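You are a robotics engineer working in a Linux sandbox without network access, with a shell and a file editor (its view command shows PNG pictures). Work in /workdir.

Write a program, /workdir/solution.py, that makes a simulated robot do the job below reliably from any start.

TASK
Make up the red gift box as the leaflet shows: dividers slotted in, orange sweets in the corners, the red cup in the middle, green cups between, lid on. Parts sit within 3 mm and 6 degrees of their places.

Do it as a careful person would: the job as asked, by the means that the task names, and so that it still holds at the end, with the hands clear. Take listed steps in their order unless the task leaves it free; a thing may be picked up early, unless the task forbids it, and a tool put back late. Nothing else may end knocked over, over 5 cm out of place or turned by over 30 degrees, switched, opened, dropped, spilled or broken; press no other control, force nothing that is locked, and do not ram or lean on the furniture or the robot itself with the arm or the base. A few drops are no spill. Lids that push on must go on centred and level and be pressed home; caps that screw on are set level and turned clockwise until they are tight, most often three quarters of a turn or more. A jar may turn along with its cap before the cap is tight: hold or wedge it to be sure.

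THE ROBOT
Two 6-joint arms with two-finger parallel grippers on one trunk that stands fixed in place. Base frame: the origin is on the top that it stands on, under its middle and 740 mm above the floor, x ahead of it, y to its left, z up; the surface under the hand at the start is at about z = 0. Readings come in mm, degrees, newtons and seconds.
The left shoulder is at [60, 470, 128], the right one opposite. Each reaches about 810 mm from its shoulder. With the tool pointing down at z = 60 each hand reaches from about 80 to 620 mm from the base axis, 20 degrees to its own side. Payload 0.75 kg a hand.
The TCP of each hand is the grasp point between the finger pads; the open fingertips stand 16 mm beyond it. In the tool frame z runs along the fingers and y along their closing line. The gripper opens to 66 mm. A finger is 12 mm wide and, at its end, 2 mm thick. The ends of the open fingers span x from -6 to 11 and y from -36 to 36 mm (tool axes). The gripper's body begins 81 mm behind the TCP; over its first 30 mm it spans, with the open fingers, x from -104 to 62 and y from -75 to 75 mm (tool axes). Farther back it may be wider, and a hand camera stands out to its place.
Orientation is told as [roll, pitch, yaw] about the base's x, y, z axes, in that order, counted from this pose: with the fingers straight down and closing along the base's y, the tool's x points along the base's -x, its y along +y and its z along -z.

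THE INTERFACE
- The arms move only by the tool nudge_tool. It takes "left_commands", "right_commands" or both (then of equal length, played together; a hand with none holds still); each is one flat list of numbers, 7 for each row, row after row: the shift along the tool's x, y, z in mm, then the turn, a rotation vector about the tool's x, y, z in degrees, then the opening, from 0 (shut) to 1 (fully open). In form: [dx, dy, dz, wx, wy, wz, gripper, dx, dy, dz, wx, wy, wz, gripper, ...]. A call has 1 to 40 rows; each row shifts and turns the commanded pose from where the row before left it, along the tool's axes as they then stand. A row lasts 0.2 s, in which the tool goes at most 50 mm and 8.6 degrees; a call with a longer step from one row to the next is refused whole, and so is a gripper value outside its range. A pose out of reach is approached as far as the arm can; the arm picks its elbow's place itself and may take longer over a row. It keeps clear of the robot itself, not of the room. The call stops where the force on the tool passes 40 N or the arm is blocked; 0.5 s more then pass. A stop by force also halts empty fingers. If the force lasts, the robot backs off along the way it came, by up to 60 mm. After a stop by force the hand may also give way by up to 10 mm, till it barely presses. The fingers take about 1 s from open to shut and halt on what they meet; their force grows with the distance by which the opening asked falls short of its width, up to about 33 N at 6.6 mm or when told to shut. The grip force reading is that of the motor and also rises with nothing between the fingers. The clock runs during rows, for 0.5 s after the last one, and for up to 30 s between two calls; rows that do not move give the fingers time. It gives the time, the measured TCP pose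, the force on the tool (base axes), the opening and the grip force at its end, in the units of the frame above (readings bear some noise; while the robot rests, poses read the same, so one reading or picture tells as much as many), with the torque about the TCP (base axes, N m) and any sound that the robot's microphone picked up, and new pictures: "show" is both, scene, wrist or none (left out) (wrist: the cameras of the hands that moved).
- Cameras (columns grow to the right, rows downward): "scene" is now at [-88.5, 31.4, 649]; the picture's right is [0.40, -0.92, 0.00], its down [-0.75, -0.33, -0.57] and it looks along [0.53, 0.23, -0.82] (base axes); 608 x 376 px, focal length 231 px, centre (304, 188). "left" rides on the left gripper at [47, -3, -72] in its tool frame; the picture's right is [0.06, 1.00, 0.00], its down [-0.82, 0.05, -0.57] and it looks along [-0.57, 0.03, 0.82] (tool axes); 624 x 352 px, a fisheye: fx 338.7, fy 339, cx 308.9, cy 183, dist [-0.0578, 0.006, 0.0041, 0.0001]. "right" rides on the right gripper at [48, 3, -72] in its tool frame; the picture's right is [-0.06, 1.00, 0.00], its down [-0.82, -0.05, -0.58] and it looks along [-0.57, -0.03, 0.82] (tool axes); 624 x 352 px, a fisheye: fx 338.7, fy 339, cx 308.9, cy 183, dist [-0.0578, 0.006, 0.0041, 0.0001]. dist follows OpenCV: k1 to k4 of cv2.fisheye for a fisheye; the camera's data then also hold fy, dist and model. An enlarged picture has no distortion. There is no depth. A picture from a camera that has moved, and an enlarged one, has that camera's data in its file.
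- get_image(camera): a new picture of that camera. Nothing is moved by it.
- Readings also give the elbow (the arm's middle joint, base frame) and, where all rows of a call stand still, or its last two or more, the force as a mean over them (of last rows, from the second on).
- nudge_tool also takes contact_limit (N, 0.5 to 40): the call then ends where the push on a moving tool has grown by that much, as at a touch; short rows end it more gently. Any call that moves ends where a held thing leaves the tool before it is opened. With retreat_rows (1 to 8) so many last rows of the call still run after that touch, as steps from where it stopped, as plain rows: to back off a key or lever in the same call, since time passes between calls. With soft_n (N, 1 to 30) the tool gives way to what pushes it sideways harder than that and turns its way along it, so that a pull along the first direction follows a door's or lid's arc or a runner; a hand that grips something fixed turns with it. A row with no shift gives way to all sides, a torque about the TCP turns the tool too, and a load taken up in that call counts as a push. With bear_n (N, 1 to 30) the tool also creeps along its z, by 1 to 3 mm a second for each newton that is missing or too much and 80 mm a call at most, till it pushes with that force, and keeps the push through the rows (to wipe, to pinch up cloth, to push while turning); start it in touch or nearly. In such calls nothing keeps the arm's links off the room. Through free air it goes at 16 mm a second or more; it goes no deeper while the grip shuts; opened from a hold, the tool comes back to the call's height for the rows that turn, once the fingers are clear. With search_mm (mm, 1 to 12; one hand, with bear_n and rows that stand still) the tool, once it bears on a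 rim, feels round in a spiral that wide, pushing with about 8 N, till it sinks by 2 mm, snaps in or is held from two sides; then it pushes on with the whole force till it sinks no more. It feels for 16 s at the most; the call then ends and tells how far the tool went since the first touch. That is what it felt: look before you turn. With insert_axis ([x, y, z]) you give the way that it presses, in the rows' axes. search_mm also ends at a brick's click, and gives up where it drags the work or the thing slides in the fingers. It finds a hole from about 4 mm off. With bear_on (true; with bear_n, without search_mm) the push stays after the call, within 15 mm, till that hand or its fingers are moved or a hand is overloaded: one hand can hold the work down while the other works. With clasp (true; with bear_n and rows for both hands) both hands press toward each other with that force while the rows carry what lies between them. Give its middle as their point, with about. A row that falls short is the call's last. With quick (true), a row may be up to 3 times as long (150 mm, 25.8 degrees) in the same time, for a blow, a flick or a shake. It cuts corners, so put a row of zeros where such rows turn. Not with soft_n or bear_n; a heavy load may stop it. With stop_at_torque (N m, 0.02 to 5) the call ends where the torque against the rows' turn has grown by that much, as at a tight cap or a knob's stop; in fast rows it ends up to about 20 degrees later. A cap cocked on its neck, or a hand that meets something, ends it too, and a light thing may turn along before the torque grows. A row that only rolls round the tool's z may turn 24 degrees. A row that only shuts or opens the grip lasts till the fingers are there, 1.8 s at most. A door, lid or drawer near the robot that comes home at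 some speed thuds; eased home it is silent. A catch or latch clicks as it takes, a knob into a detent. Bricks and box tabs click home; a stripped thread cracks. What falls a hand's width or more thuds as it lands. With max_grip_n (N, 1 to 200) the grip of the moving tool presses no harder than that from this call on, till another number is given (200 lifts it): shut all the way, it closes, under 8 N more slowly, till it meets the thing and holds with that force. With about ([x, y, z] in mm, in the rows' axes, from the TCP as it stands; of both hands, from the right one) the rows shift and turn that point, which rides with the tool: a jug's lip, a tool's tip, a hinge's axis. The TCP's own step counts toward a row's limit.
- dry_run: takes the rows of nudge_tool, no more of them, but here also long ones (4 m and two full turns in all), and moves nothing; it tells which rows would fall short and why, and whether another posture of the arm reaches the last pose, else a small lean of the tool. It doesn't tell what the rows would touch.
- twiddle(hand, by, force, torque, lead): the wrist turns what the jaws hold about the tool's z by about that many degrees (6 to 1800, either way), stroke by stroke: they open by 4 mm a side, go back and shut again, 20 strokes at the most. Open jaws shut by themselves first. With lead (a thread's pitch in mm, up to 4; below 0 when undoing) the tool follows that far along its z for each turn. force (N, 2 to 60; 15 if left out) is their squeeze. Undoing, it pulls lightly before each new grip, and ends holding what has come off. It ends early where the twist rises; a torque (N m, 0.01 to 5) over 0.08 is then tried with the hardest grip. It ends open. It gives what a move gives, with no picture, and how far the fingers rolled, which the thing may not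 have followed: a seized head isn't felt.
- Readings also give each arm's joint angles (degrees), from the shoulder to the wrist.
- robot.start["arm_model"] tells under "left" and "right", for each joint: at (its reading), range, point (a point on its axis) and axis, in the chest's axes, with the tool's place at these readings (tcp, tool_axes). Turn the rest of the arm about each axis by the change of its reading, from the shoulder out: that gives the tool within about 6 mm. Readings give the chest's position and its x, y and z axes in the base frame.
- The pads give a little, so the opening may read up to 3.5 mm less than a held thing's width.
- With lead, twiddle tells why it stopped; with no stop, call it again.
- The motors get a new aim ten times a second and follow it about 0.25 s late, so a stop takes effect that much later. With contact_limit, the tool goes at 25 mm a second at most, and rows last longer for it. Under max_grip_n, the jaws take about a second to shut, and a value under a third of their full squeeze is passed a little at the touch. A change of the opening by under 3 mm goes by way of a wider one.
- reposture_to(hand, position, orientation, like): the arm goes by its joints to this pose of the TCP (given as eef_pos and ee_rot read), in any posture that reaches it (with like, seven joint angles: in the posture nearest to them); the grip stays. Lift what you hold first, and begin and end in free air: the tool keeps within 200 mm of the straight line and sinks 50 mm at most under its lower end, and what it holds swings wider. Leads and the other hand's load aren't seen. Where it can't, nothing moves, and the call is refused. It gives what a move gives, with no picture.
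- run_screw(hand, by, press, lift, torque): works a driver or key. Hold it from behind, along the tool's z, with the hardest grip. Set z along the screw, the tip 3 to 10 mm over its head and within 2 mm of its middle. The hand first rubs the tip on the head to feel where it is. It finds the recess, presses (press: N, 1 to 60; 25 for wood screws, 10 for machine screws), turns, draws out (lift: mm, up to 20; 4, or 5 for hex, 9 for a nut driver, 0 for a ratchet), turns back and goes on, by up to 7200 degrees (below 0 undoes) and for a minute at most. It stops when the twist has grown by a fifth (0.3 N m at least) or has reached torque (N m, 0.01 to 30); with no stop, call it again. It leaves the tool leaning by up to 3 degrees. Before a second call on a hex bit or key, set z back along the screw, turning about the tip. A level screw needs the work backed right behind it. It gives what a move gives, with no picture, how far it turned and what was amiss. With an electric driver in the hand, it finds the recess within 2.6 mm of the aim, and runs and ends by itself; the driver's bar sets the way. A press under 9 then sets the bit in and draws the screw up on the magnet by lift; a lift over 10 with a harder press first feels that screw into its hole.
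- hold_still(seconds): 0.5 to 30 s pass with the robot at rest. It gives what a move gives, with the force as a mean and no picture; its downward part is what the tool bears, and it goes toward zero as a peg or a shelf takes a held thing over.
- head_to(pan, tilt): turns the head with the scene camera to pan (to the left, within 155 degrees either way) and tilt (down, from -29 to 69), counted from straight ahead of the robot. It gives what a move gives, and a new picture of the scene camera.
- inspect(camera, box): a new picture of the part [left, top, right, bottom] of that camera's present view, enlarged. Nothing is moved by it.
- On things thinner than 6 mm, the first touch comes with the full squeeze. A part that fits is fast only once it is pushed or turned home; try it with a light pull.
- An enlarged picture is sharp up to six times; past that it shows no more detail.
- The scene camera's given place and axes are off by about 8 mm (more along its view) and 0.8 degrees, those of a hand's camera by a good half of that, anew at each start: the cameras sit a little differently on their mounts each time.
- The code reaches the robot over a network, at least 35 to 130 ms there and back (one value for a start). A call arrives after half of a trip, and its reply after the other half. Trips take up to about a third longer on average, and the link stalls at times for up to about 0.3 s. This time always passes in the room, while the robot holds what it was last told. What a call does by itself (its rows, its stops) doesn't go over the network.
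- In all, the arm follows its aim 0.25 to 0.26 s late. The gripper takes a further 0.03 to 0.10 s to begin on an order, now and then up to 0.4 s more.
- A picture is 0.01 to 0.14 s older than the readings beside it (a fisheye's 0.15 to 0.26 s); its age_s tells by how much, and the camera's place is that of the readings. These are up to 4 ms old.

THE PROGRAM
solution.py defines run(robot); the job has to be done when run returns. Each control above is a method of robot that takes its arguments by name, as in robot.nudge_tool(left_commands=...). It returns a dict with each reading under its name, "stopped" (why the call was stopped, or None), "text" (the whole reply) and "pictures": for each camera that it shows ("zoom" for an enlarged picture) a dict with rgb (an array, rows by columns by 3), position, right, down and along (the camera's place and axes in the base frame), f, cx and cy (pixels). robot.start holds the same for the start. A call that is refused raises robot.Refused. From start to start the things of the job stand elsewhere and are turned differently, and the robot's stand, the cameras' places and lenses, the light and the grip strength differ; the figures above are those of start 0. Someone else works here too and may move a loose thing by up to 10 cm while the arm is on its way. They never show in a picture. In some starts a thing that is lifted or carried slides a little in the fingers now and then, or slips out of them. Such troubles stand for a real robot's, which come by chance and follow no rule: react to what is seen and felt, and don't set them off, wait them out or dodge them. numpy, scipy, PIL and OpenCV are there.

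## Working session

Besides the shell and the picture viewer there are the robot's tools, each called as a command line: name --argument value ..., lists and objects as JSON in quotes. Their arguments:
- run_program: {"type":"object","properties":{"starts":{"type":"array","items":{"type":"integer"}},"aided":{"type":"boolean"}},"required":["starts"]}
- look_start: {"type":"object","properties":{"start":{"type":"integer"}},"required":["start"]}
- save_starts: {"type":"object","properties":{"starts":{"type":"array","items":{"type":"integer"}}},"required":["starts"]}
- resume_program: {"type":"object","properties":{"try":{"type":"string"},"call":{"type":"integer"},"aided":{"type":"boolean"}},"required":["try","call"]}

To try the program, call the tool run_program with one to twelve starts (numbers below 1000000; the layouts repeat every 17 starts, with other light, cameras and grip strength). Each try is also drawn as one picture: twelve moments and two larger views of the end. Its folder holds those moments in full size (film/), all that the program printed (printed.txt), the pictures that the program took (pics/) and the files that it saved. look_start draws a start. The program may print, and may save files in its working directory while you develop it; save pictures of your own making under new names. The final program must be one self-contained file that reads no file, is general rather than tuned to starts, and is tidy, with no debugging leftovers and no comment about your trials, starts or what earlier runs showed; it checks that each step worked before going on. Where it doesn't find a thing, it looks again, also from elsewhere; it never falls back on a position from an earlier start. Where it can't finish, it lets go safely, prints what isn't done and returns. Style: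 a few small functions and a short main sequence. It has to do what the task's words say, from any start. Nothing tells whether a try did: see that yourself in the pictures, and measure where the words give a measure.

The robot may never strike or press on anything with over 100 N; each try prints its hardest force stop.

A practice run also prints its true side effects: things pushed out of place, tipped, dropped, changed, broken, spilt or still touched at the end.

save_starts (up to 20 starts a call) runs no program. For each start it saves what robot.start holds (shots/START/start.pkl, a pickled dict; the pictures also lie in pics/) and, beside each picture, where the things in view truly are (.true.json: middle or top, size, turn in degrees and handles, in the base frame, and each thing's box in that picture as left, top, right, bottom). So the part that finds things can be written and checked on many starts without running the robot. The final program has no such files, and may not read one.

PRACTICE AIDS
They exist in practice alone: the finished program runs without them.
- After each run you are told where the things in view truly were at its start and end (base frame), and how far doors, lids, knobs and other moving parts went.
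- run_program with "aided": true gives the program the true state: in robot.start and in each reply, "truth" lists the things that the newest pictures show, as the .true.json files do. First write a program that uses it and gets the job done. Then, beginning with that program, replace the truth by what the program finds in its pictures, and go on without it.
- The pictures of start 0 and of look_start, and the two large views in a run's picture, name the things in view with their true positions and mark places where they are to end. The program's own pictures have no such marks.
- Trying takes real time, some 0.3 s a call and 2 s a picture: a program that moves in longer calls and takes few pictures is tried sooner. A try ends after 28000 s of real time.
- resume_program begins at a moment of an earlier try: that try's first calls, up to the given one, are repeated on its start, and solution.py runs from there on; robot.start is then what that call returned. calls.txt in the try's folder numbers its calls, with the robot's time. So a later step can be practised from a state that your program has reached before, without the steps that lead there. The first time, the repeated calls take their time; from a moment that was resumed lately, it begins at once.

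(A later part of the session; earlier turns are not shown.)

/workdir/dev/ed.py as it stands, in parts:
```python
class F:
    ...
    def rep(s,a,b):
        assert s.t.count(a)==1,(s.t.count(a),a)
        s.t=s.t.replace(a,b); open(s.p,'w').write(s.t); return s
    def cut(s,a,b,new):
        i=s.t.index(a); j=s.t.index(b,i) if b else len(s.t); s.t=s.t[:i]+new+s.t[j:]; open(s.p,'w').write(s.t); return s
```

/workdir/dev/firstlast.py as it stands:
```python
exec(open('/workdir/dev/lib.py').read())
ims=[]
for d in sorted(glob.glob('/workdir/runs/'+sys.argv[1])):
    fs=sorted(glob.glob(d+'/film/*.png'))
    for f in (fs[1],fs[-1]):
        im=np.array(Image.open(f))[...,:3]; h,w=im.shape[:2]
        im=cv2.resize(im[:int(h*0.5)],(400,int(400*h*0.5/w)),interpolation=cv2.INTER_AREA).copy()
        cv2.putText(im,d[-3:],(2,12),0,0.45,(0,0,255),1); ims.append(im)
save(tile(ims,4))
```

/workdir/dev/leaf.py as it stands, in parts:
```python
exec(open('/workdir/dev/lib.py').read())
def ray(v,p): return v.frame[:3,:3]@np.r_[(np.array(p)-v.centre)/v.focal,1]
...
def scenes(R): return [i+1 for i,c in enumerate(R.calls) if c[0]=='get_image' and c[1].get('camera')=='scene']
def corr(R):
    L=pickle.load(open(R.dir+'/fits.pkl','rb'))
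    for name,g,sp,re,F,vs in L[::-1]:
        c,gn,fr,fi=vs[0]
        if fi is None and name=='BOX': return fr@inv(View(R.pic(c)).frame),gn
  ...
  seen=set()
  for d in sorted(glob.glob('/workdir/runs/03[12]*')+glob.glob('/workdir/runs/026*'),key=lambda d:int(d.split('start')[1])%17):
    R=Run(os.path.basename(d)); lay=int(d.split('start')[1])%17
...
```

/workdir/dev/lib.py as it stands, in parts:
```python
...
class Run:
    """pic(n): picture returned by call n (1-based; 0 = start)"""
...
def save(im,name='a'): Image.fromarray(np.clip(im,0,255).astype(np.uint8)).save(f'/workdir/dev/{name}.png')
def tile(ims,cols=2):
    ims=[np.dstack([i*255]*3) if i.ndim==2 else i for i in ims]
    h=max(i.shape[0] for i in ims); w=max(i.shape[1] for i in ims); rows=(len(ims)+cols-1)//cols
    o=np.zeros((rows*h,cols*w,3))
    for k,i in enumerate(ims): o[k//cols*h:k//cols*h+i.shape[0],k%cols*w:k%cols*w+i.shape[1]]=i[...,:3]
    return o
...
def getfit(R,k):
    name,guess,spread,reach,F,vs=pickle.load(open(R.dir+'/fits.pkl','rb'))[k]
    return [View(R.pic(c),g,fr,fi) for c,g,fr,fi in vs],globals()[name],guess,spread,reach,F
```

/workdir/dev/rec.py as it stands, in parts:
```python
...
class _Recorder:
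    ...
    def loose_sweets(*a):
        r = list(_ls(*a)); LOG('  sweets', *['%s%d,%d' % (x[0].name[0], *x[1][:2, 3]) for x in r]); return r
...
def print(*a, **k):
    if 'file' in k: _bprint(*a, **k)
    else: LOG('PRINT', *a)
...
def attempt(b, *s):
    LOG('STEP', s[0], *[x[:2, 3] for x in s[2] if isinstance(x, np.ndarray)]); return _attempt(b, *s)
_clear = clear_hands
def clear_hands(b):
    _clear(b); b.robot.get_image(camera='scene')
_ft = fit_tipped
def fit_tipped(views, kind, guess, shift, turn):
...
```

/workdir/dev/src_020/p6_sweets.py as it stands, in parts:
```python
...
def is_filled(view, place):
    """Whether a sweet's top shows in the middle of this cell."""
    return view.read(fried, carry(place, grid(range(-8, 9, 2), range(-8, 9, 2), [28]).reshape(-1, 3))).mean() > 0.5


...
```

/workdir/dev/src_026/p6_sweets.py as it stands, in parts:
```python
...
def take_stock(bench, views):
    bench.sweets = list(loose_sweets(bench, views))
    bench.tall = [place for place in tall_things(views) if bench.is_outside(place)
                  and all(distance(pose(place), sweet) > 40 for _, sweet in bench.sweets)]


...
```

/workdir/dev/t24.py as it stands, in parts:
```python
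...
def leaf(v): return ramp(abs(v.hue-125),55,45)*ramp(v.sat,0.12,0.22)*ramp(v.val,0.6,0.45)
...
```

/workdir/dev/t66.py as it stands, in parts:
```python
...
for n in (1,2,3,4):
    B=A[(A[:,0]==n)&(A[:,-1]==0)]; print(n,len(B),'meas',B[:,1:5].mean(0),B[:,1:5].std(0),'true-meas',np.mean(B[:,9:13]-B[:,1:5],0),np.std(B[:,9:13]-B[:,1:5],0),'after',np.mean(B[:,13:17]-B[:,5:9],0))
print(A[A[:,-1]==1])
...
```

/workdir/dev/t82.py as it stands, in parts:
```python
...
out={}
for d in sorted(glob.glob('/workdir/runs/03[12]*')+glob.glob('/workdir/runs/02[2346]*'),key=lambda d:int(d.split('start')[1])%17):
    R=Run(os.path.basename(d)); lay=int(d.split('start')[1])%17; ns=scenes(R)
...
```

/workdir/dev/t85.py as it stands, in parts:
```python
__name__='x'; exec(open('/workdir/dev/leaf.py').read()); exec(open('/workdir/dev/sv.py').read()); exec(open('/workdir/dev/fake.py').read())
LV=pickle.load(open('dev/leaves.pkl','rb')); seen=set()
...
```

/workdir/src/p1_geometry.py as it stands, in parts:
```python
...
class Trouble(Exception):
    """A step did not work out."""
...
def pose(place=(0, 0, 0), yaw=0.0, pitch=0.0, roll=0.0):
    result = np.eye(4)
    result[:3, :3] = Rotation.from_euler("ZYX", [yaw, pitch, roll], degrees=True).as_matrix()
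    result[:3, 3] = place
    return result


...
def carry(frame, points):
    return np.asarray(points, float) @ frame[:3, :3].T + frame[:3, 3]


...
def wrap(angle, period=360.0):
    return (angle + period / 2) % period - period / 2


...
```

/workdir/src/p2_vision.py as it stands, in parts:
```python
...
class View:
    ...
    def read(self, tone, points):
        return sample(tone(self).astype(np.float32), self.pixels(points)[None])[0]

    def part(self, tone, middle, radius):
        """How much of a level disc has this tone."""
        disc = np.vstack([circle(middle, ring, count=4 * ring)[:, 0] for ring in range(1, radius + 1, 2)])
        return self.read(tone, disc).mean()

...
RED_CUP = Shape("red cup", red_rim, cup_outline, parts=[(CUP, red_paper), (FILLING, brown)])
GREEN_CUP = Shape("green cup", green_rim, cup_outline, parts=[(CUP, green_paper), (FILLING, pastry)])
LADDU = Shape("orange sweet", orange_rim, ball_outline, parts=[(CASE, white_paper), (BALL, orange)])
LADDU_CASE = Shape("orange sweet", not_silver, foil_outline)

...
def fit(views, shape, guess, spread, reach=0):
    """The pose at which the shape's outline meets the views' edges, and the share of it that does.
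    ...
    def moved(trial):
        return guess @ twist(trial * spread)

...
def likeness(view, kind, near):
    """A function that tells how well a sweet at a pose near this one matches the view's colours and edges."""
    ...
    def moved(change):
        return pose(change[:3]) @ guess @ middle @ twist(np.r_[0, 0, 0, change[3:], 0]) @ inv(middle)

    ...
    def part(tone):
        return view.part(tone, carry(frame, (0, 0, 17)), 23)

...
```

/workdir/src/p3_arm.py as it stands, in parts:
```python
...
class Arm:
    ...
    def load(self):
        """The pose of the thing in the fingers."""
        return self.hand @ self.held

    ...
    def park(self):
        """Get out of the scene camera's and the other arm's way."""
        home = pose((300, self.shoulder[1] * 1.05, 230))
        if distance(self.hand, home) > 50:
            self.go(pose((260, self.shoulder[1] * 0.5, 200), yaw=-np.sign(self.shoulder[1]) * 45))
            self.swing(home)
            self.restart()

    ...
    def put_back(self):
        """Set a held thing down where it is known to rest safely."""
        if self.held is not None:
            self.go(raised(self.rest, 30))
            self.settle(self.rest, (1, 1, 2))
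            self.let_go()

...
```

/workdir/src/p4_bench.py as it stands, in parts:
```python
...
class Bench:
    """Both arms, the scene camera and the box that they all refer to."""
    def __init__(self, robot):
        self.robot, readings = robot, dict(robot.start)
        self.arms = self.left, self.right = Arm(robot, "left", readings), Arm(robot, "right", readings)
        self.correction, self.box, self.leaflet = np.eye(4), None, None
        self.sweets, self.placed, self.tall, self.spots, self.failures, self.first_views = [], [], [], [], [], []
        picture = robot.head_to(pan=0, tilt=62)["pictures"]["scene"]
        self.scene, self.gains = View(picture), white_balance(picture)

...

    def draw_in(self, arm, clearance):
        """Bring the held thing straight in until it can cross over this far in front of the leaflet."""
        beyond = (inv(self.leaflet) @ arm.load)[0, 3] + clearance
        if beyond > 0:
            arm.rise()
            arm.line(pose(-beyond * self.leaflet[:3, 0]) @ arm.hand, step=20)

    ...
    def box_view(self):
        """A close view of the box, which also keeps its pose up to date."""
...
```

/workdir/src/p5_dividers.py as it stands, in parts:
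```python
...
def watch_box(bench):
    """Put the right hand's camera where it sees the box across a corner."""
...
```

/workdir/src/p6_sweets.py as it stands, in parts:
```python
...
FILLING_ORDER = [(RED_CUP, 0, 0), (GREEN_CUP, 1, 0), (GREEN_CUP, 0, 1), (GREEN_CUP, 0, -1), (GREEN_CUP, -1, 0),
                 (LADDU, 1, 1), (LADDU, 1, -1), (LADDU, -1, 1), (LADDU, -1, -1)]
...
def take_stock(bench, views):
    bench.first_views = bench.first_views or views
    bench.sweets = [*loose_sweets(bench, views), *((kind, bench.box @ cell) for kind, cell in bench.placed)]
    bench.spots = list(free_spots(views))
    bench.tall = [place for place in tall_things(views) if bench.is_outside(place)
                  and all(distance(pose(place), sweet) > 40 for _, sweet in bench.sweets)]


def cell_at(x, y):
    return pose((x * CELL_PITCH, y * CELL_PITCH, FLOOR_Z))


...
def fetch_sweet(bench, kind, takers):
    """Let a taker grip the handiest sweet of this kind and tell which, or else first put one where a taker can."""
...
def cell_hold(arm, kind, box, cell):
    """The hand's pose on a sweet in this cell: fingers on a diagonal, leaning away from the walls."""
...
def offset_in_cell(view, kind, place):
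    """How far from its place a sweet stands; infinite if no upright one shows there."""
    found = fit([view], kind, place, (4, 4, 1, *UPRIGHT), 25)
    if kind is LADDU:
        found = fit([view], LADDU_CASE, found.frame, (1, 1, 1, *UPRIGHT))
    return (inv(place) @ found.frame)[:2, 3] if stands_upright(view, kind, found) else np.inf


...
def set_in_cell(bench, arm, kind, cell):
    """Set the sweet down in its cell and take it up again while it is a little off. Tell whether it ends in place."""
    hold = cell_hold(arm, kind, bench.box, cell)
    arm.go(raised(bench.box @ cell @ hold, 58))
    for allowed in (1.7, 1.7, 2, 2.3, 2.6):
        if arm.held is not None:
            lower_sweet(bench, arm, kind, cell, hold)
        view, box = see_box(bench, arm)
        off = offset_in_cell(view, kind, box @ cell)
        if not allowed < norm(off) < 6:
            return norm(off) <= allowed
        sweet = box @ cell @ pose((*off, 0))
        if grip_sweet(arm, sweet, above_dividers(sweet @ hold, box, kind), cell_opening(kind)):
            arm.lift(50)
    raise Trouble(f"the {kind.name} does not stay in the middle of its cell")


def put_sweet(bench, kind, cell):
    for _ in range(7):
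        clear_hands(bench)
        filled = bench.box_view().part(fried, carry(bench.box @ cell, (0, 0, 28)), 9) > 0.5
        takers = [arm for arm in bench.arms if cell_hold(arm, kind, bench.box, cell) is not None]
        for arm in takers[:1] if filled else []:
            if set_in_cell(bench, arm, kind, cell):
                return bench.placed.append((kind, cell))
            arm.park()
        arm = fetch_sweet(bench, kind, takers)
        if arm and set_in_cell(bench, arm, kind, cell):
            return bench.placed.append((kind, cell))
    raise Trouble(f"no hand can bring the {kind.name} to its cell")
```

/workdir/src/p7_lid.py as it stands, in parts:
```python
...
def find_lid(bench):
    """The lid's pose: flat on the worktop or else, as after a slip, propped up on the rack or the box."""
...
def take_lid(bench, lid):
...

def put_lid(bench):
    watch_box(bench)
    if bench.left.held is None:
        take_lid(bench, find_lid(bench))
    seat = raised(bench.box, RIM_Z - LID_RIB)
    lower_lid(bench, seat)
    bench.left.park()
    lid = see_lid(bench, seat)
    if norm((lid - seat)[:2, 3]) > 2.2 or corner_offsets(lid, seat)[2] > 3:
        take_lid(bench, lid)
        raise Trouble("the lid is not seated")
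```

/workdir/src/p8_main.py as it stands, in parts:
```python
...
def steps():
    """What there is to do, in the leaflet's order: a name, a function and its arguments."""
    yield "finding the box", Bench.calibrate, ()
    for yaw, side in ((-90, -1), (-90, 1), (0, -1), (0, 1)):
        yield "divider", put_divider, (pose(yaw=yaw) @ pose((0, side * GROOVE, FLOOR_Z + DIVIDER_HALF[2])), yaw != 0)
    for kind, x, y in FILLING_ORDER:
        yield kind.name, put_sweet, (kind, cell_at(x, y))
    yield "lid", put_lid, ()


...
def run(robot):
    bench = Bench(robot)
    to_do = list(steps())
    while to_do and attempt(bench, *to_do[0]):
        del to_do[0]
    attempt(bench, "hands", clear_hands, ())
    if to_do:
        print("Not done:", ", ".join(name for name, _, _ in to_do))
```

run_program --starts '[309,317,319,322]' --aided true

```text
start 309: the program ran to its end; ended at 533 s after 405 calls; force stops 0; side effects: none; picture: runs/035_start309/film.png
truly, at the start (base frame, mm): red gift box middle [325.0, -8.0, 26.0], turned -89.0 degrees; gold divider middle [211.0, 236.0, 22.0], turned -94.0 degrees; gold divider middle [247.0, 233.0, 22.0], turned -94.0 degrees; gold divider middle [283.0, 231.0, 22.0], turned -94.0 degrees; gold divider middle [319.0, 228.0, 22.0], turned -94.0 degrees; orange laddu middle [119.0, -24.0, 19.0], turned -166.0 degrees; orange laddu middle [285.0, -201.0, 23.0], turned 38.0 degrees; orange laddu middle [122.0, -208.0, 19.0], turned 150.0 degrees; orange laddu middle [150.0, -109.0, 19.0], turned 94.0 degrees; cup of fried rings middle [79.0, -310.0, 16.0], turned 37.0 degrees; cup of fried rings middle [281.0, -283.0, 20.0], turned -30.0 degrees; cup of fried rings middle [383.0, -175.0, 20.0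], turned 11.0 degrees; cup of fried rings middle [383.0, -248.0, 20.0], turned 58.0 degrees; cup of fried coils middle [467.0, -400.0, 16.0], turned 130.0 degrees; window lid middle [519.0, 205.0, 17.0], turned -91.0 degrees; divider rack middle [265.0, 232.0, 9.0], turned -94.0 degrees
truly, at the end (base frame, mm): red gift box middle [325.0, -9.0, 26.0], turned -88.0 degrees; gold divider middle [355.0, -8.0, 20.0], turned -89.0 degrees; gold divider middle [296.0, -10.0, 20.0], turned -89.0 degrees; gold divider middle [325.0, -39.0, 20.0], turned 2.0 degrees; gold divider middle [325.0, 20.0, 20.0], turned 2.0 degrees; orange laddu middle [119.0, -24.0, 19.0], turned -166.0 degrees; orange laddu middle [285.0, -201.0, 23.0], turned 38.0 degrees; orange laddu middle [122.0, -208.0, 19.0], turned 150.0 degrees; orange laddu middle [150.0, -109.0, 19.0], turned 94.0 degrees; cup of fried rings middle [79.0, -310.0, 16.0], turned 37.0 degrees; cup of fried rings middle [281.0, -283.0, 20.0], turned -30.0 degrees; cup of fried rings middle [383.0, -175.0, 20.0], turned 11.0 degrees; cup of fried rings middle [383.0, -248.0, 20.0], turned 58.0 degrees; cup of fried coils middle [467.0, -400.0, 16.0], turned 130.0 degrees; window lid middle [325.0, -8.0, 63.0], turned -88.0 degrees; brass barrel middle [335.0, -465.0, 57.0], turned -90.0 degrees

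start 317: the program ran to its end; ended at 620 s after 480 calls; force stops 0; side effects: none; picture: runs/035_start317/film.png
truly, at the start (base frame, mm): red gift box middle [274.0, 58.0, 26.0], turned -91.0 degrees; gold divider middle [140.0, 275.0, 22.0], turned -92.0 degrees; gold divider middle [176.0, 274.0, 22.0], turned -92.0 degrees; gold divider middle [212.0, 273.0, 22.0], turned -92.0 degrees; gold divider middle [248.0, 272.0, 22.0], turned -92.0 degrees; orange laddu middle [352.0, -190.0, 23.0], turned -77.0 degrees; orange laddu middle [52.0, 80.0, 19.0], turned -69.0 degrees; orange laddu middle [201.0, -254.0, 23.0], turned -178.0 degrees; orange laddu middle [126.0, -180.0, 19.0], turned 108.0 degrees; cup of fried rings middle [355.0, -110.0, 20.0], turned 105.0 degrees; cup of fried rings middle [277.0, -197.0, 20.0], turned -156.0 degrees; cup of fried rings middle [-7.0, -136.0, 16.0], turned 173.0 degrees; cup of fried rings middle [388.0, -357.0, 16.0], turned -134.0 degrees; cup of fried coils middle [347.0, -259.0, 20.0], turned 104.0 degrees; window lid middle [430.0, 286.0, 17.0], turned -87.0 degrees; brass barrel middle [285.0, -415.0, 57.0], turned -90.0 degrees
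truly, at the end (base frame, mm): red gift box middle [274.0, 60.0, 26.0], turned -91.0 degrees; gold divider middle [244.0, 59.0, 20.0], turned -91.0 degrees; gold divider middle [304.0, 59.0, 20.0], turned -91.0 degrees; gold divider middle [275.0, 89.0, 20.0], turned -1.0 degrees; gold divider middle [274.0, 30.0, 20.0], turned -1.0 degrees; orange laddu middle [352.0, -190.0, 23.0], turned -77.0 degrees; orange laddu middle [52.0, 80.0, 19.0], turned -69.0 degrees; orange laddu middle [201.0, -254.0, 23.0], turned -178.0 degrees; orange laddu middle [126.0, -180.0, 19.0], turned 108.0 degrees; cup of fried rings middle [355.0, -110.0, 20.0], turned 105.0 degrees; cup of fried rings middle [277.0, -197.0, 20.0], turned -156.0 degrees; cup of fried rings middle [-7.0, -136.0, 16.0], turned 173.0 degrees; cup of fried rings middle [388.0, -357.0, 16.0], turned -134.0 degrees; cup of fried coils middle [347.0, -259.0, 20.0], turned 104.0 degrees; window lid middle [275.0, 59.0, 63.0], turned -91.0 degrees; brass barrel middle [285.0, -415.0, 57.0], turned -90.0 degrees

start 319: the program ran to its end; ended at 547 s after 440 calls; force stops 0; side effects: none; picture: runs/035_start319/film.png
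truly, at the start (base frame, mm): 
truly, at the end (base frame, mm): red gift box middle [339.0, 7.0, 26.0], turned -83.0 degrees; gold divider middle [368.0, 11.0, 20.0], turned -83.0 degrees; gold divider middle [309.0, 4.0, 20.0], turned -83.0 degrees; gold divider middle [334.0, 37.0, 20.0], turned 7.0 degrees; gold divider middle [342.0, -22.0, 20.0], turned 7.0 degrees; orange laddu middle [299.0, -168.0, 23.0], turned -102.0 degrees; orange laddu middle [301.0, -247.0, 23.0], turned 97.0 degrees; orange laddu middle [240.0, -310.0, 23.0], turned -176.0 degrees; orange laddu middle [94.0, -109.0, 19.0], turned 130.0 degrees; cup of fried rings middle [90.0, -277.0, 16.0], turned -53.0 degrees; cup of fried rings middle [506.0, -366.0, 16.0], turned 115.0 degrees; cup of fried rings middle [171.0, -140.0, 16.0], turned -64.0 degrees; cup of fried rings middle [386.0, -237.0, 20.0], turned 59.0 degrees; cup of fried coils middle [364.0, -303.0, 20.0], turned 166.0 degrees; window lid middle [339.0, 8.0, 63.0], turned -83.0 degrees; brass barrel middle [335.0, -465.0, 57.0], turned -90.0 degrees

start 322: the program ran to its end; ended at 560 s after 430 calls; force stops 0; side effects: none; picture: runs/035_start322/film.png
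truly, at the start (base frame, mm): red gift box middle [255.0, -5.0, 26.0], turned -90.0 degrees; gold divider middle [67.0, 227.0, 22.0], turned -104.0 degrees; gold divider middle [101.0, 218.0, 22.0], turned -104.0 degrees; gold divider middle [136.0, 209.0, 22.0], turned -104.0 degrees; gold divider middle [171.0, 200.0, 22.0], turned -104.0 degrees; orange laddu middle [400.0, 13.0, 19.0], turned -174.0 degrees; orange laddu middle [67.0, -307.0, 19.0], turned 108.0 degrees; orange laddu middle [227.0, -172.0, 23.0], turned 161.0 degrees; orange laddu middle [80.0, -167.0, 19.0], turned -149.0 degrees; cup of fried rings middle [81.0, 66.0, 16.0], turned -153.0 degrees; cup of fried rings middle [263.0, -310.0, 20.0], turned -35.0 degrees; cup of fried rings middle [316.0, -151.0, 20.0], turned 72.0 degrees; cup of fried rings middle [300.0, -243.0, 20.0], turned 168.0 degrees; cup of fried coils middle [373.0, -411.0, 16.0], turned 105.0 degrees; window lid middle [436.0, 217.0, 17.0], turned -93.0 degrees; brass barrel middle [285.0, -465.0, 57.0], turned -90.0 degrees
truly, at the end (base frame, mm): red gift box middle [255.0, -4.0, 26.0], turned -90.0 degrees; gold divider middle [284.0, -4.0, 20.0], turned -90.0 degrees; gold divider middle [225.0, -4.0, 20.0], turned -90.0 degrees; gold divider middle [254.0, -34.0, 20.0], turned 0.0 degrees; gold divider middle [255.0, 25.0, 20.0], turned 0.0 degrees; orange laddu middle [400.0, 13.0, 19.0], turned -174.0 degrees; orange laddu middle [67.0, -307.0, 19.0], turned 108.0 degrees; orange laddu middle [227.0, -172.0, 23.0], turned 161.0 degrees; orange laddu middle [80.0, -167.0, 19.0], turned -149.0 degrees; cup of fried rings middle [81.0, 66.0, 16.0], turned -153.0 degrees; cup of fried rings middle [263.0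, -310.0, 20.0], turned -35.0 degrees; cup of fried rings middle [316.0, -151.0, 20.0], turned 72.0 degrees; cup of fried rings middle [300.0, -243.0, 20.0], turned 168.0 degrees; cup of fried coils middle [373.0, -411.0, 16.0], turned 105.0 degrees; window lid middle [255.0, -5.0, 63.0], turned -90.0 degrees; brass barrel middle [285.0, -465.0, 57.0], turned -90.0 degrees
```

```bash
cd /workdir && for d in runs/035*; do echo $d; grep -E "LEAFLET|DROPPED|PRINT|NOTE|best lid|Error" $d/log.txt | cut -c1-110 | grep -v "best lid 3 0.[0-4]"; grep -E "fit#.* lid " $d/log.txt | awk '{printf "%s ", $4}'; echo; grep "grip left" $d/log.txt | tail -7 | awk '{printf "%s ", $4}'; echo; done; python dev/firstlast.py '035*'
```

```text
runs/035_start309
[17]   LEAFLET 0.84 [497.5 -122.8 0.0 0.0 0.0 0.0]
[252]   best lid 3 1.00 [514.1 201.5 0.0 0.0 -0.0 -0.8] true 519 205 17 y-91 t0
[265] DROPPED 0.50 [33.3 105.6]
[274]   best lid 54 0.87 [349.7 105.4 40.6 -21.9 2.6 -1.0] true 357 116 54 y-90 t22
[285] NOTE nudge_tool ['heard: thud']
[286] DROPPED -0.08 [93.9 212.2]
[295]   best lid 3 0.59 [415.7 202.6 0.0 0.0 0.0 -0.3] true 414 204 22 y-90 t4
[295]   best lid 54 1.00 [406.2 200.7 7.3 -0.0 3.7 0.1] true 414 204 22 y-90 t4
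[308] DROPPED 0.65 [23.5 74.4]
[317]   best lid 54 0.96 [342.0 66.5 48.7 0.2 2.2 1.3] true 348 70 65 y-89 t2
[327] DROPPED 0.35 [43.3 137.4]
[336]   best lid 54 0.92 [357.6 128.1 35.9 -18.4 3.5 1.6] true 367 138 48 y-88 t19
[348] DROPPED 0.42 [38.6 122.5]
[357]   best lid 54 0.90 [352.1 114.6 39.6 -20.3 3.1 -0.4] true 361 125 51 y-90 t20
[367] DROPPED 0.61 [25.9 82.3]
[376]   best lid 54 0.93 [343.7 77.6 47.9 -1.5 3.0 1.7] true 350 82 64 y-88 t3
0.99 0.73 0.99 0.95 0.87 0.82 0.96 0.78 0.76 0.98 
17.0 17.5 16.9 17.3 17.4 17.2 17.2 
runs/035_start317
[17]   LEAFLET 0.84 [459.2 -65.1 0.0 0.0 0.0 4.7]
[273]   best lid 3 0.98 [435.0 285.6 0.0 0.0 -0.0 3.0] 
[285] DROPPED -0.12 [76.2 220.3]
[294]   best lid 3 0.65 [356.6 284.1 0.0 0.0 0.0 -2.3] 
[294]   best lid 54 0.98 [348.7 281.2 7.4 -0.3 3.8 -1.4] 
[304] PRINT drop: stopped in row 9 (left hand): the held thing left the tool; the commanded pose is now the me
[316]   best lid 3 0.64 [356.9 284.8 0.0 0.0 0.0 -1.5] 
[316]   best lid 54 0.98 [348.8 281.6 7.8 -0.4 3.8 -0.7] 
[329] DROPPED -0.12 [74.8 220.2]
[338]   best lid 3 0.66 [355.8 282.9 0.0 0.0 0.0 -1.9] 
[338]   best lid 54 0.99 [348.9 280.7 5.8 -0.2 3.7 -1.1] 
[353] DROPPED 0.59 [16.9 88.2]
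[362]   best lid 54 0.94 [290.8 149.8 52.8 -0.3 0.1 -1.3] true 288 150 69 y-91 t0
[371] NOTE nudge_tool ['heard: thud']
[372] DROPPED -0.15 [83.7 221.0]
[381]   best lid 3 0.95 [359.1 280.6 -0.0 -0.0 0.0 -1.2] true 354 280 17 y-91 t1
[394] DROPPED 0.54 [19.3 100.4]
[403]   best lid 54 0.86 [297.0 169.9 42.0 -24.4 3.4 3.0] true 295 177 56 y-86 t25
[414] DROPPED 0.61 [16.2 84.3]
[423]   best lid 54 0.92 [290.3 144.5 53.3 -0.2 0.2 -1.2] true 287 144 69 y-91 t0
[431] PRINT lid: stopped in row 5 (left hand): the held thing left the tool; the commanded pose is now the mea
[443]   best lid 54 0.96 [291.1 110.6 53.0 -0.2 0.2 0.7] true 288 111 69 y-89 t0
1.00 0.99 0.99 1.00 0.96 1.00 0.92 0.95 0.98 0.81 0.81 0.78 0.80 0.98 
17.3 17.2 17.3 17.2 17.2 17.0 17.0 
runs/035_start319
[17]   LEAFLET 0.84 [499.5 -114.0 0.0 0.0 0.0 -4.3]
[281]   best lid 3 0.99 [484.0 219.4 0.0 0.0 0.0 -1.4] true 484 235 17 y-91 t0
[295] DROPPED 0.79 [15.8 47.8]
[304]   best lid 54 0.96 [354.0 45.1 49.2 -0.1 2.2 7.5] true 356 60 65 y-82 t2
[314] DROPPED 0.06 [71.4 215.7]
[323]   best lid 3 1.00 [405.7 212.4 -0.0 0.0 0.0 7.1] true 406 227 17 y-82 t1
[334] DROPPED -0.24 [119.8 226.9]
[343]   best lid 3 1.00 [453.6 222.0 0.0 0.0 0.0 7.7] true 454 237 17 y-82 t0
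[358] DROPPED 0.72 [21.4 64.7]
[367]   best lid 54 0.97 [358.3 60.8 49.3 -3.9 2.7 7.5] true 360 77 66 y-82 t5
[379] DROPPED 0.48 [39.3 118.7]
[388]   best lid 54 0.95 [367.0 127.1 37.2 -20.6 2.6 6.5] true 371 149 49 y-82 t21
[400] DROPPED 0.10 [68.9 208.1]
[409]   best lid 3 0.99 [403.5 206.4 -0.0 0.0 0.0 6.5] true 403 221 17 y-83 t1
1.00 0.98 1.00 1.00 0.97 0.87 1.00 0.78 0.79 1.00 
17.2 17.1 17.5 17.2 17.5 17.2 17.4 
runs/035_start322
[17]   LEAFLET 0.84 [463.0 -146.4 0.0 0.0 0.0 7.1]
[276]   best lid 3 0.98 [433.2 207.4 0.0 0.0 0.0 -3.0] 
[289] DROPPED 0.69 [17.6 61.8]
[298]   best lid 54 0.92 [272.7 51.9 50.5 -0.3 2.5 0.4] true 277 62 65 y-90 t2
[308] DROPPED 0.12 [50.6 178.5]
[317]   best lid 54 0.94 [295.2 165.6 23.6 -15.7 0.2 -1.6] true 299 180 39 y-92 t16
[327] DROPPED 0.86 [8.0 28.3]
[336]   best lid 54 1.00 [260.7 18.4 53.1 -0.2 0.1 0.3] true 264 29 69 y-90 t0
[348] DROPPED 0.90 [5.8 20.5]
[357]   best lid 54 1.00 [261.5 10.5 50.0 0.2 -1.7 0.5] true 264 21 66 y-90 t2
[368] NOTE nudge_tool ['heard: thud']
[369] DROPPED -0.01 [61.6 203.0]
[378]   best lid 3 0.99 [309.4 191.8 0.0 -0.0 0.0 -0.0] true 313 201 17 y-90 t0
[391] DROPPED 0.37 [36.1 127.2]
[400]   best lid 54 0.87 [280.8 132.4 30.7 -18.7 0.4 -4.2] true 286 149 43 y-95 t19
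1.00 0.97 0.96 0.99 0.99 1.00 0.99 0.74 0.76 0.95 
17.3 17.1 17.2 17.3 17.3 17.4 17.2 
```

View /workdir/dev/a.png

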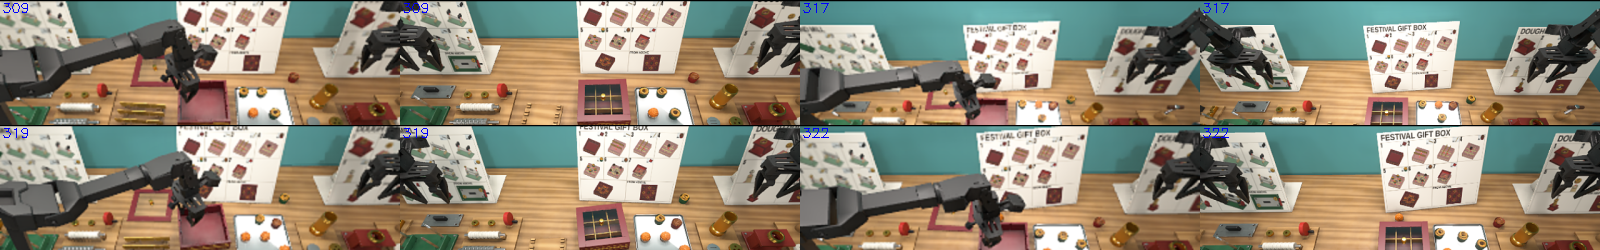

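```bash
cd /workdir && cat > dev/t86.py <<'E'
__name__='x'; exec(open('/workdir/dev/leaf.py').read())
N={'RED_CUP':'cup of fried coils','GREEN_CUP':'cup of fried rings','LADDU_CASE':'orange laddu'}
rows=[]; rows2=[]
for d in sorted(glob.glob('/workdir/runs/03[12]*')):
    R=Run(os.path.basename(d)); L=pickle.load(open(R.dir+'/fits.pkl','rb')); ns=scenes(R)
    Ts=[R.calls[n-1][2].get('truth') or [] for n in ns[-1:]]; Ts=[T for T in Ts if any(t['name']=='red gift box' for t in T)]
    if not Ts or len(ns)<9: continue
    T=Ts[-1]; g=lambda n:[t for t in T if t['name']==n]; b=g('red gift box')[0]
    B=pose((*(b['centre'][:2]*.6+.4*np.mean([t['centre'][:2] for t in g('gold divider')],0)),0),np.mean([wrap(t['yaw'],90) for t in [b]+g('gold divider')]))
    last={}; box=None
    for k,f in enumerate(L):
        if f[0]=='BOX' and f[5][0][3] is None: box=f[4]; kb=k
        if f[0] in N and len(f[2])==6 and tuple(f[2][:3]) in ((4,4,1),(1,1,1)):
            place=L[k-1][1] if f[0]=='LADDU_CASE' else f[1]
            c=tuple(np.round((inv(box)@place)[:2,3]/59).astype(int)); last[c]=(f[0],(inv(place)@f[4])[:2,3])
    v=getfit(R,kb)[0][0]
    for c,(n,m) in last.items():
        e=min((carry(inv(B),t['centre'])[:2]-np.array(c)*59 for t in g(N[n])),key=norm); rows.append((n=='LADDU_CASE',*c,*m,*e))
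        kind=globals()[n.replace('_CASE','')]; o=offset_in_cell(v,kind,box@cell_at(*c)); rows2.append(o*np.ones(2))
A=np.array(rows,float); S=np.array(rows2); np.set_printoptions(precision=2)
for c in sorted({tuple(r[1:3]) for r in A}):
    s=(A[:,1:3]==c).all(1); a=A[s]; ok=np.isfinite(S[s,0]); D=(S[s]-a[:,3:5])[ok]
    print(np.int32(c),len(a),'meas',a[:,3:5].mean(0),a[:,3:5].std(0),'true-meas',(a[:,5:]-a[:,3:5]).mean(0),(a[:,5:]-a[:,3:5]).std(0),'max %.1f'%norm(a[:,5:],axis=1).max(),'| scene ok',ok.sum(),D.mean(0),D.std(0))
E
python dev/t86.py 2>&1 | grep -v Warn
```

```text
Traceback (most recent call last):
  File "/workdir/dev/t86.py", line 9, in <module>
    B=pose((*(b['centre'][:2]*.6+.4*np.mean([t['centre'][:2] for t in g('gold divider')],0)),0),np.mean([wrap(t['yaw'],90) for t in [b]+g('gold divider')]))
              ~~~~~~~~~~~~~~~^~~
TypeError: can't multiply sequence by non-int of type 'float'
```

```bash
cd /workdir && sed -i "s/(b\['centre'\]\[:2\]\*.6/(np.array(b['centre'][:2])*.6/" dev/t86.py && python dev/t86.py 2>&1 | grep -v Warn
```

```text
[-1 -1] 21 meas [0.79 0.07] [0.67 0.62] true-meas [-0.08  0.03] [0.36 0.5 ] max 2.1 | scene ok 11 [ 0.15 -0.21] [0.48 0.2 ]
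[-1  0] 21 meas [-0.08 -0.55] [0.53 0.61] true-meas [0.17 0.3 ] [0.43 0.47] max 2.1 | scene ok 7 [-0.66  0.13] [0.58 0.31]
[-1  1] 21 meas [ 0.53 -0.23] [0.62 0.7 ] true-meas [-0.09  0.11] [0.45 0.35] max 2.3 | scene ok 13 [0.42 0.27] [0.27 0.14]
[ 0 -1] 21 meas [0.29 0.09] [0.68 0.62] true-meas [-0.09 -0.31] [0.59 0.44] max 2.0 | scene ok 7 [ 0.78 -0.44] [2.52 0.29]
[0 0] 21 meas [-0.03 -0.1 ] [0.46 0.73] true-meas [ 0.01 -0.14] [0.43 0.35] max 1.5 | scene ok 2 [-0.72 -0.72] [0.05 0.04]
[0 1] 21 meas [-0.04  0.03] [0.73 0.83] true-meas [0.42 0.08] [0.53 0.4 ] max 2.3 | scene ok 4 [-0.35  0.02] [0.59 0.67]
[ 1 -1] 21 meas [-0.26  0.19] [0.62 0.63] true-meas [-0.18 -0.15] [0.42 0.45] max 2.0 | scene ok 8 [ 0.94 -0.23] [0.15 0.16]
[1 0] 21 meas [0.18 0.28] [0.74 0.63] true-meas [-0.16 -0.32] [0.36 0.54] max 2.2 | scene ok 4 [ 1.2  -0.47] [0.24 0.16]
[1 1] 21 meas [-0.34 -0.23] [0.66 0.6 ] true-meas [-0.09 -0.2 ] [0.51 0.38] max 2.1 | scene ok 16 [ 0.87 -0.06] [0.21 0.24]
```

```bash
cd /workdir && cat > dev/t87.py <<'E'
__name__='x'; exec(open('/workdir/dev/leaf.py').read())
rows=[]; ups=[]
for d in sorted(glob.glob('/workdir/runs/03[12]*')+glob.glob('/workdir/runs/02[2346]*')):
    R=Run(os.path.basename(d)); L=pickle.load(open(R.dir+'/fits.pkl','rb'))
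    kl=[k for k,f in enumerate(L) if f[0]=='LID']
    if not kl: continue
    kb=[k for k,f in enumerate(L[:kl[0]]) if f[0]=='BOX' and f[5][0][3] is None][-1]
    v=getfit(R,kb)[0][0]; rows.append([v.part(fried,carry(L[kb][4]@cell_at(x,y),(0,0,28)),9) for _,x,y in FILLING_ORDER])
    if '/03' in d:
      for k,f in enumerate(L):
        if f[0] in('RED_CUP','GREEN_CUP','LADDU_CASE') and len(f[2])==6 and tuple(f[2][:3]) in ((4,4,1),(1,1,1)):
            vs,sh,g,sp,re,F=getfit(R,k); r=fit(vs,sh,g,sp,re); kind=globals()[f[0].replace('_CASE','')]
            ups.append((f[0],round(r.share+likeness(vs[0],kind,r.frame)(r.frame),2),d[-3:],k))
np.set_printoptions(precision=2); A=np.array(rows); print(len(A),A.min(0),np.median(A,0))
for n in('RED_CUP','GREEN_CUP','LADDU_CASE'):
    u=sorted((float(x[1]),*x[2:]) for x in ups if x[0]==n); print(n,len(u),u[:6],u[len(u)//2])
E
python dev/t87.py
```

```text
58 [0.   0.   0.68 0.87 0.78 0.09 0.   0.98 0.99] [0.07 0.14 0.92 0.98 0.94 1.   0.33 1.   1.  ]
RED_CUP 27 [(0.8, '196', 339), (1.22, '225', 331), (1.26, '233', 333), (1.27, '227', 355), (1.29, '234', 333), (1.3, '234', 337)] (1.46, '230', 333)
GREEN_CUP 115 [(0.81, '237', 332), (0.88, '225', 397), (0.96, '196', 395), (0.96, '225', 382), (0.96, '230', 370), (0.98, '229', 422)] (1.26, '236', 377)
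LADDU_CASE 109 [(1.36, '235', 467), (1.42, '225', 461), (1.48, '236', 448), (1.53, '225', 456), (1.54, '233', 452), (1.56, '199', 502)] (1.89, '233', 465)
```

```bash
cd /workdir && cat > dev/t87.py <<'E'
__name__='x'; exec(open('/workdir/dev/leaf.py').read())
rows=[]
for d in sorted(glob.glob('/workdir/runs/03[12]*')+glob.glob('/workdir/runs/02[2346]*')):
    R=Run(os.path.basename(d)); L=pickle.load(open(R.dir+'/fits.pkl','rb'))
    if not [k for k,f in enumerate(L) if f[0]=='LID']: continue
    e=[int(l[1:l.index(']')]) for l in open(R.dir+'/log.txt') if ' sweets ' in l][-1]
    kb=[k for k,f in enumerate(L) if f[0]=='BOX' and f[5][0][3] is None and f[5][0][0]<e][-1]
    v=getfit(R,kb)[0][0]; rows.append([v.part(fried,carry(L[kb][4]@cell_at(x,y),(0,0,28)),9) for _,x,y in FILLING_ORDER])
np.set_printoptions(precision=2); A=np.array(rows); print(len(A),A.min(0),np.median(A,0),A.max(0))
E
python dev/t87.py
```

```text
58 [0.72 0.71 0.77 0.7  0.77 0.96 0.97 0.98 0.  ] [0.89 0.93 0.92 0.97 0.94 1.   1.   1.   0.  ] [0.94 1.   1.   1.   1.   1.   1.   1.   0.04]
```

```bash
cd /workdir && python - <<'E'
exec(open('dev/ed.py').read())
p=F('p6')
p.rep('''    for allowed in (1.7, 1.7, 2, 2.3, 2.6):
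''','''    for allowed in (2.3 if arm.held is None else 1.7, 1.7, 2, 2.3, 2.6):
''')
p.rep('''    """Set the sweet down in its cell and take it up again while it is a little off. Tell whether it ends in place."""''',
'''    """Set a held sweet down in its cell, and reset it while it is a little off. Tell whether one ends in place."""''')
p.cut('def put_sweet(',None,'''def put_sweet(bench, kind, x, y):
    """See to it that this cell holds its sweet, upright and in the middle."""
    cell = cell_at(x, y)
    bench.placed.pop((x, y), None)
    for _ in range(7):
        bench.clear_hands()
        takers = [arm for arm in bench.arms if cell_hold(arm, kind, bench.box, cell) is not None]
        done = is_filled(bench, cell) and any(set_in_cell(bench, arm, kind, cell) for arm in takers[:1])
        if not done:
            bench.park()
            arm = fetch_sweet(bench, kind, takers)
            done = arm and set_in_cell(bench, arm, kind, cell)
        if done:
            bench.placed[x, y] = kind
            return
    raise Trouble(f"no hand can bring the {kind.name} to its cell")
''')
p.rep('''        takers = [arm for arm in bench.arms if cell_hold(arm, kind, bench.box, cell) is not None]
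        done = is_filled(bench, cell) and any''','''        filled = bench.box_view().part(fried, carry(bench.box @ cell, (0, 0, 28)), 9) > 0.45
        takers = [arm for arm in bench.arms if cell_hold(arm, kind, bench.box, cell) is not None]
        done = filled and any''')
p.rep('''    bench.sweets = [*loose_sweets(bench, views), *((kind, bench.box @ cell) for kind, cell in bench.placed)]
''','''    bench.sweets = list(loose_sweets(bench, views))
    bench.sweets += [(kind, bench.box @ cell_at(x, y)) for (x, y), kind in bench.placed.items()]
''')
p=F('p4')
p.rep('''        self.sweets, self.placed, self.tall, self.spots, self.failures, self.first_views = [], [], [], [], [], []
''','''        self.placed, self.sweets, self.tall, self.spots, self.failures, self.first_views = {}, [], [], [], [], []
''')
p.rep('''    def draw_in(self''','''    def clear_hands(self):
        for arm in self.arms:
            arm.put_back()
        self.park()

    def draw_in(self''')
p=F('p7')
p.rep('''        take_lid(bench, find_lid(bench))
''','''        take_lid(bench, find_lid(bench))
''')
p.rep('''def put_lid(bench):
    watch_box(bench)
''','''def put_lid(bench):
    bench.park()
    watch_box(bench)
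''')
p=F('p8')
p.cut('def clear_hands','def run','')
p.rep('attempt(bench, "hands", clear_hands, ())','attempt(bench, "hands", Bench.clear_hands, ())')
p.rep('''        yield kind.name, put_sweet, (kind, cell_at(x, y))
''','''        yield kind.name, put_sweet, (kind, x, y)
    for kind, x, y in FILLING_ORDER:
        yield f"last check of the {kind.name}", put_sweet, (kind, x, y)
''')
p=F('dev/rec.py')
p.rep('''_clear = clear_hands
def clear_hands(b):
    _clear(b); b.robot.get_image(camera='scene')
''','''_clear = Bench.clear_hands
def clear_hands(b):
    _clear(b); b.robot.get_image(camera='scene')
Bench.clear_hands = clear_hands
''')
p.rep("if isinstance(x, np.ndarray)])","if isinstance(x, np.ndarray)], *s[2][1:])")
E
./build.sh dev/rec.py; sed -n '/^def put_sweet/,$p' src/p6_sweets.py
cat > dev/moved.py <<'E'
# moved.py RUNGLOB: shift (px) of background features between an early and the last film frame
exec(open('/workdir/dev/lib.py').read())
ims=[]
def flat(f):
    g=np.log(cv2.GaussianBlur(np.array(Image.open(f))[...,:3].astype(np.float32),(0,0),.8)+25); return g-cv2.GaussianBlur(g,(0,0),2.5)
for d in sorted(glob.glob('/workdir/runs/'+sys.argv[1])):
    fs=sorted(glob.glob(d+'/film/*.png')); b=flat(fs[-1])
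    D=np.min([cv2.GaussianBlur(abs(flat(f)-b).max(2),(0,0),1) for f in fs[:4]],0)
    im=np.array(Image.open(fs[-1]))[...,:3].mean(2,keepdims=True).repeat(3,2)*.7; im[...,0]=np.where(D>.045,255,im[...,0])
    im=im[:int(im.shape[0]*.66)].copy(); cv2.putText(im,d[-3:],(2,16),0,0.6,(0,255,255),2); ims.append(im)
o=tile(ims,3); save(cv2.resize(o,None,fx=1560/o.shape[1],fy=1560/o.shape[1],interpolation=cv2.INTER_AREA))
E
python dev/moved.py '034*'
```

```text
built 1648 lines
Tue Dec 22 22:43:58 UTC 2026
def put_sweet(bench, kind, x, y):
    """See to it that this cell holds its sweet, upright and in the middle."""
    cell = cell_at(x, y)
    bench.placed.pop((x, y), None)
    for _ in range(7):
        bench.clear_hands()
        filled = bench.box_view().part(fried, carry(bench.box @ cell, (0, 0, 28)), 9) > 0.45
        takers = [arm for arm in bench.arms if cell_hold(arm, kind, bench.box, cell) is not None]
        done = filled and any(set_in_cell(bench, arm, kind, cell) for arm in takers[:1])
        if not done:
            bench.park()
            arm = fetch_sweet(bench, kind, takers)
            done = arm and set_in_cell(bench, arm, kind, cell)
        if done:
            bench.placed[x, y] = kind
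            return
    raise Trouble(f"no hand can bring the {kind.name} to its cell")
```

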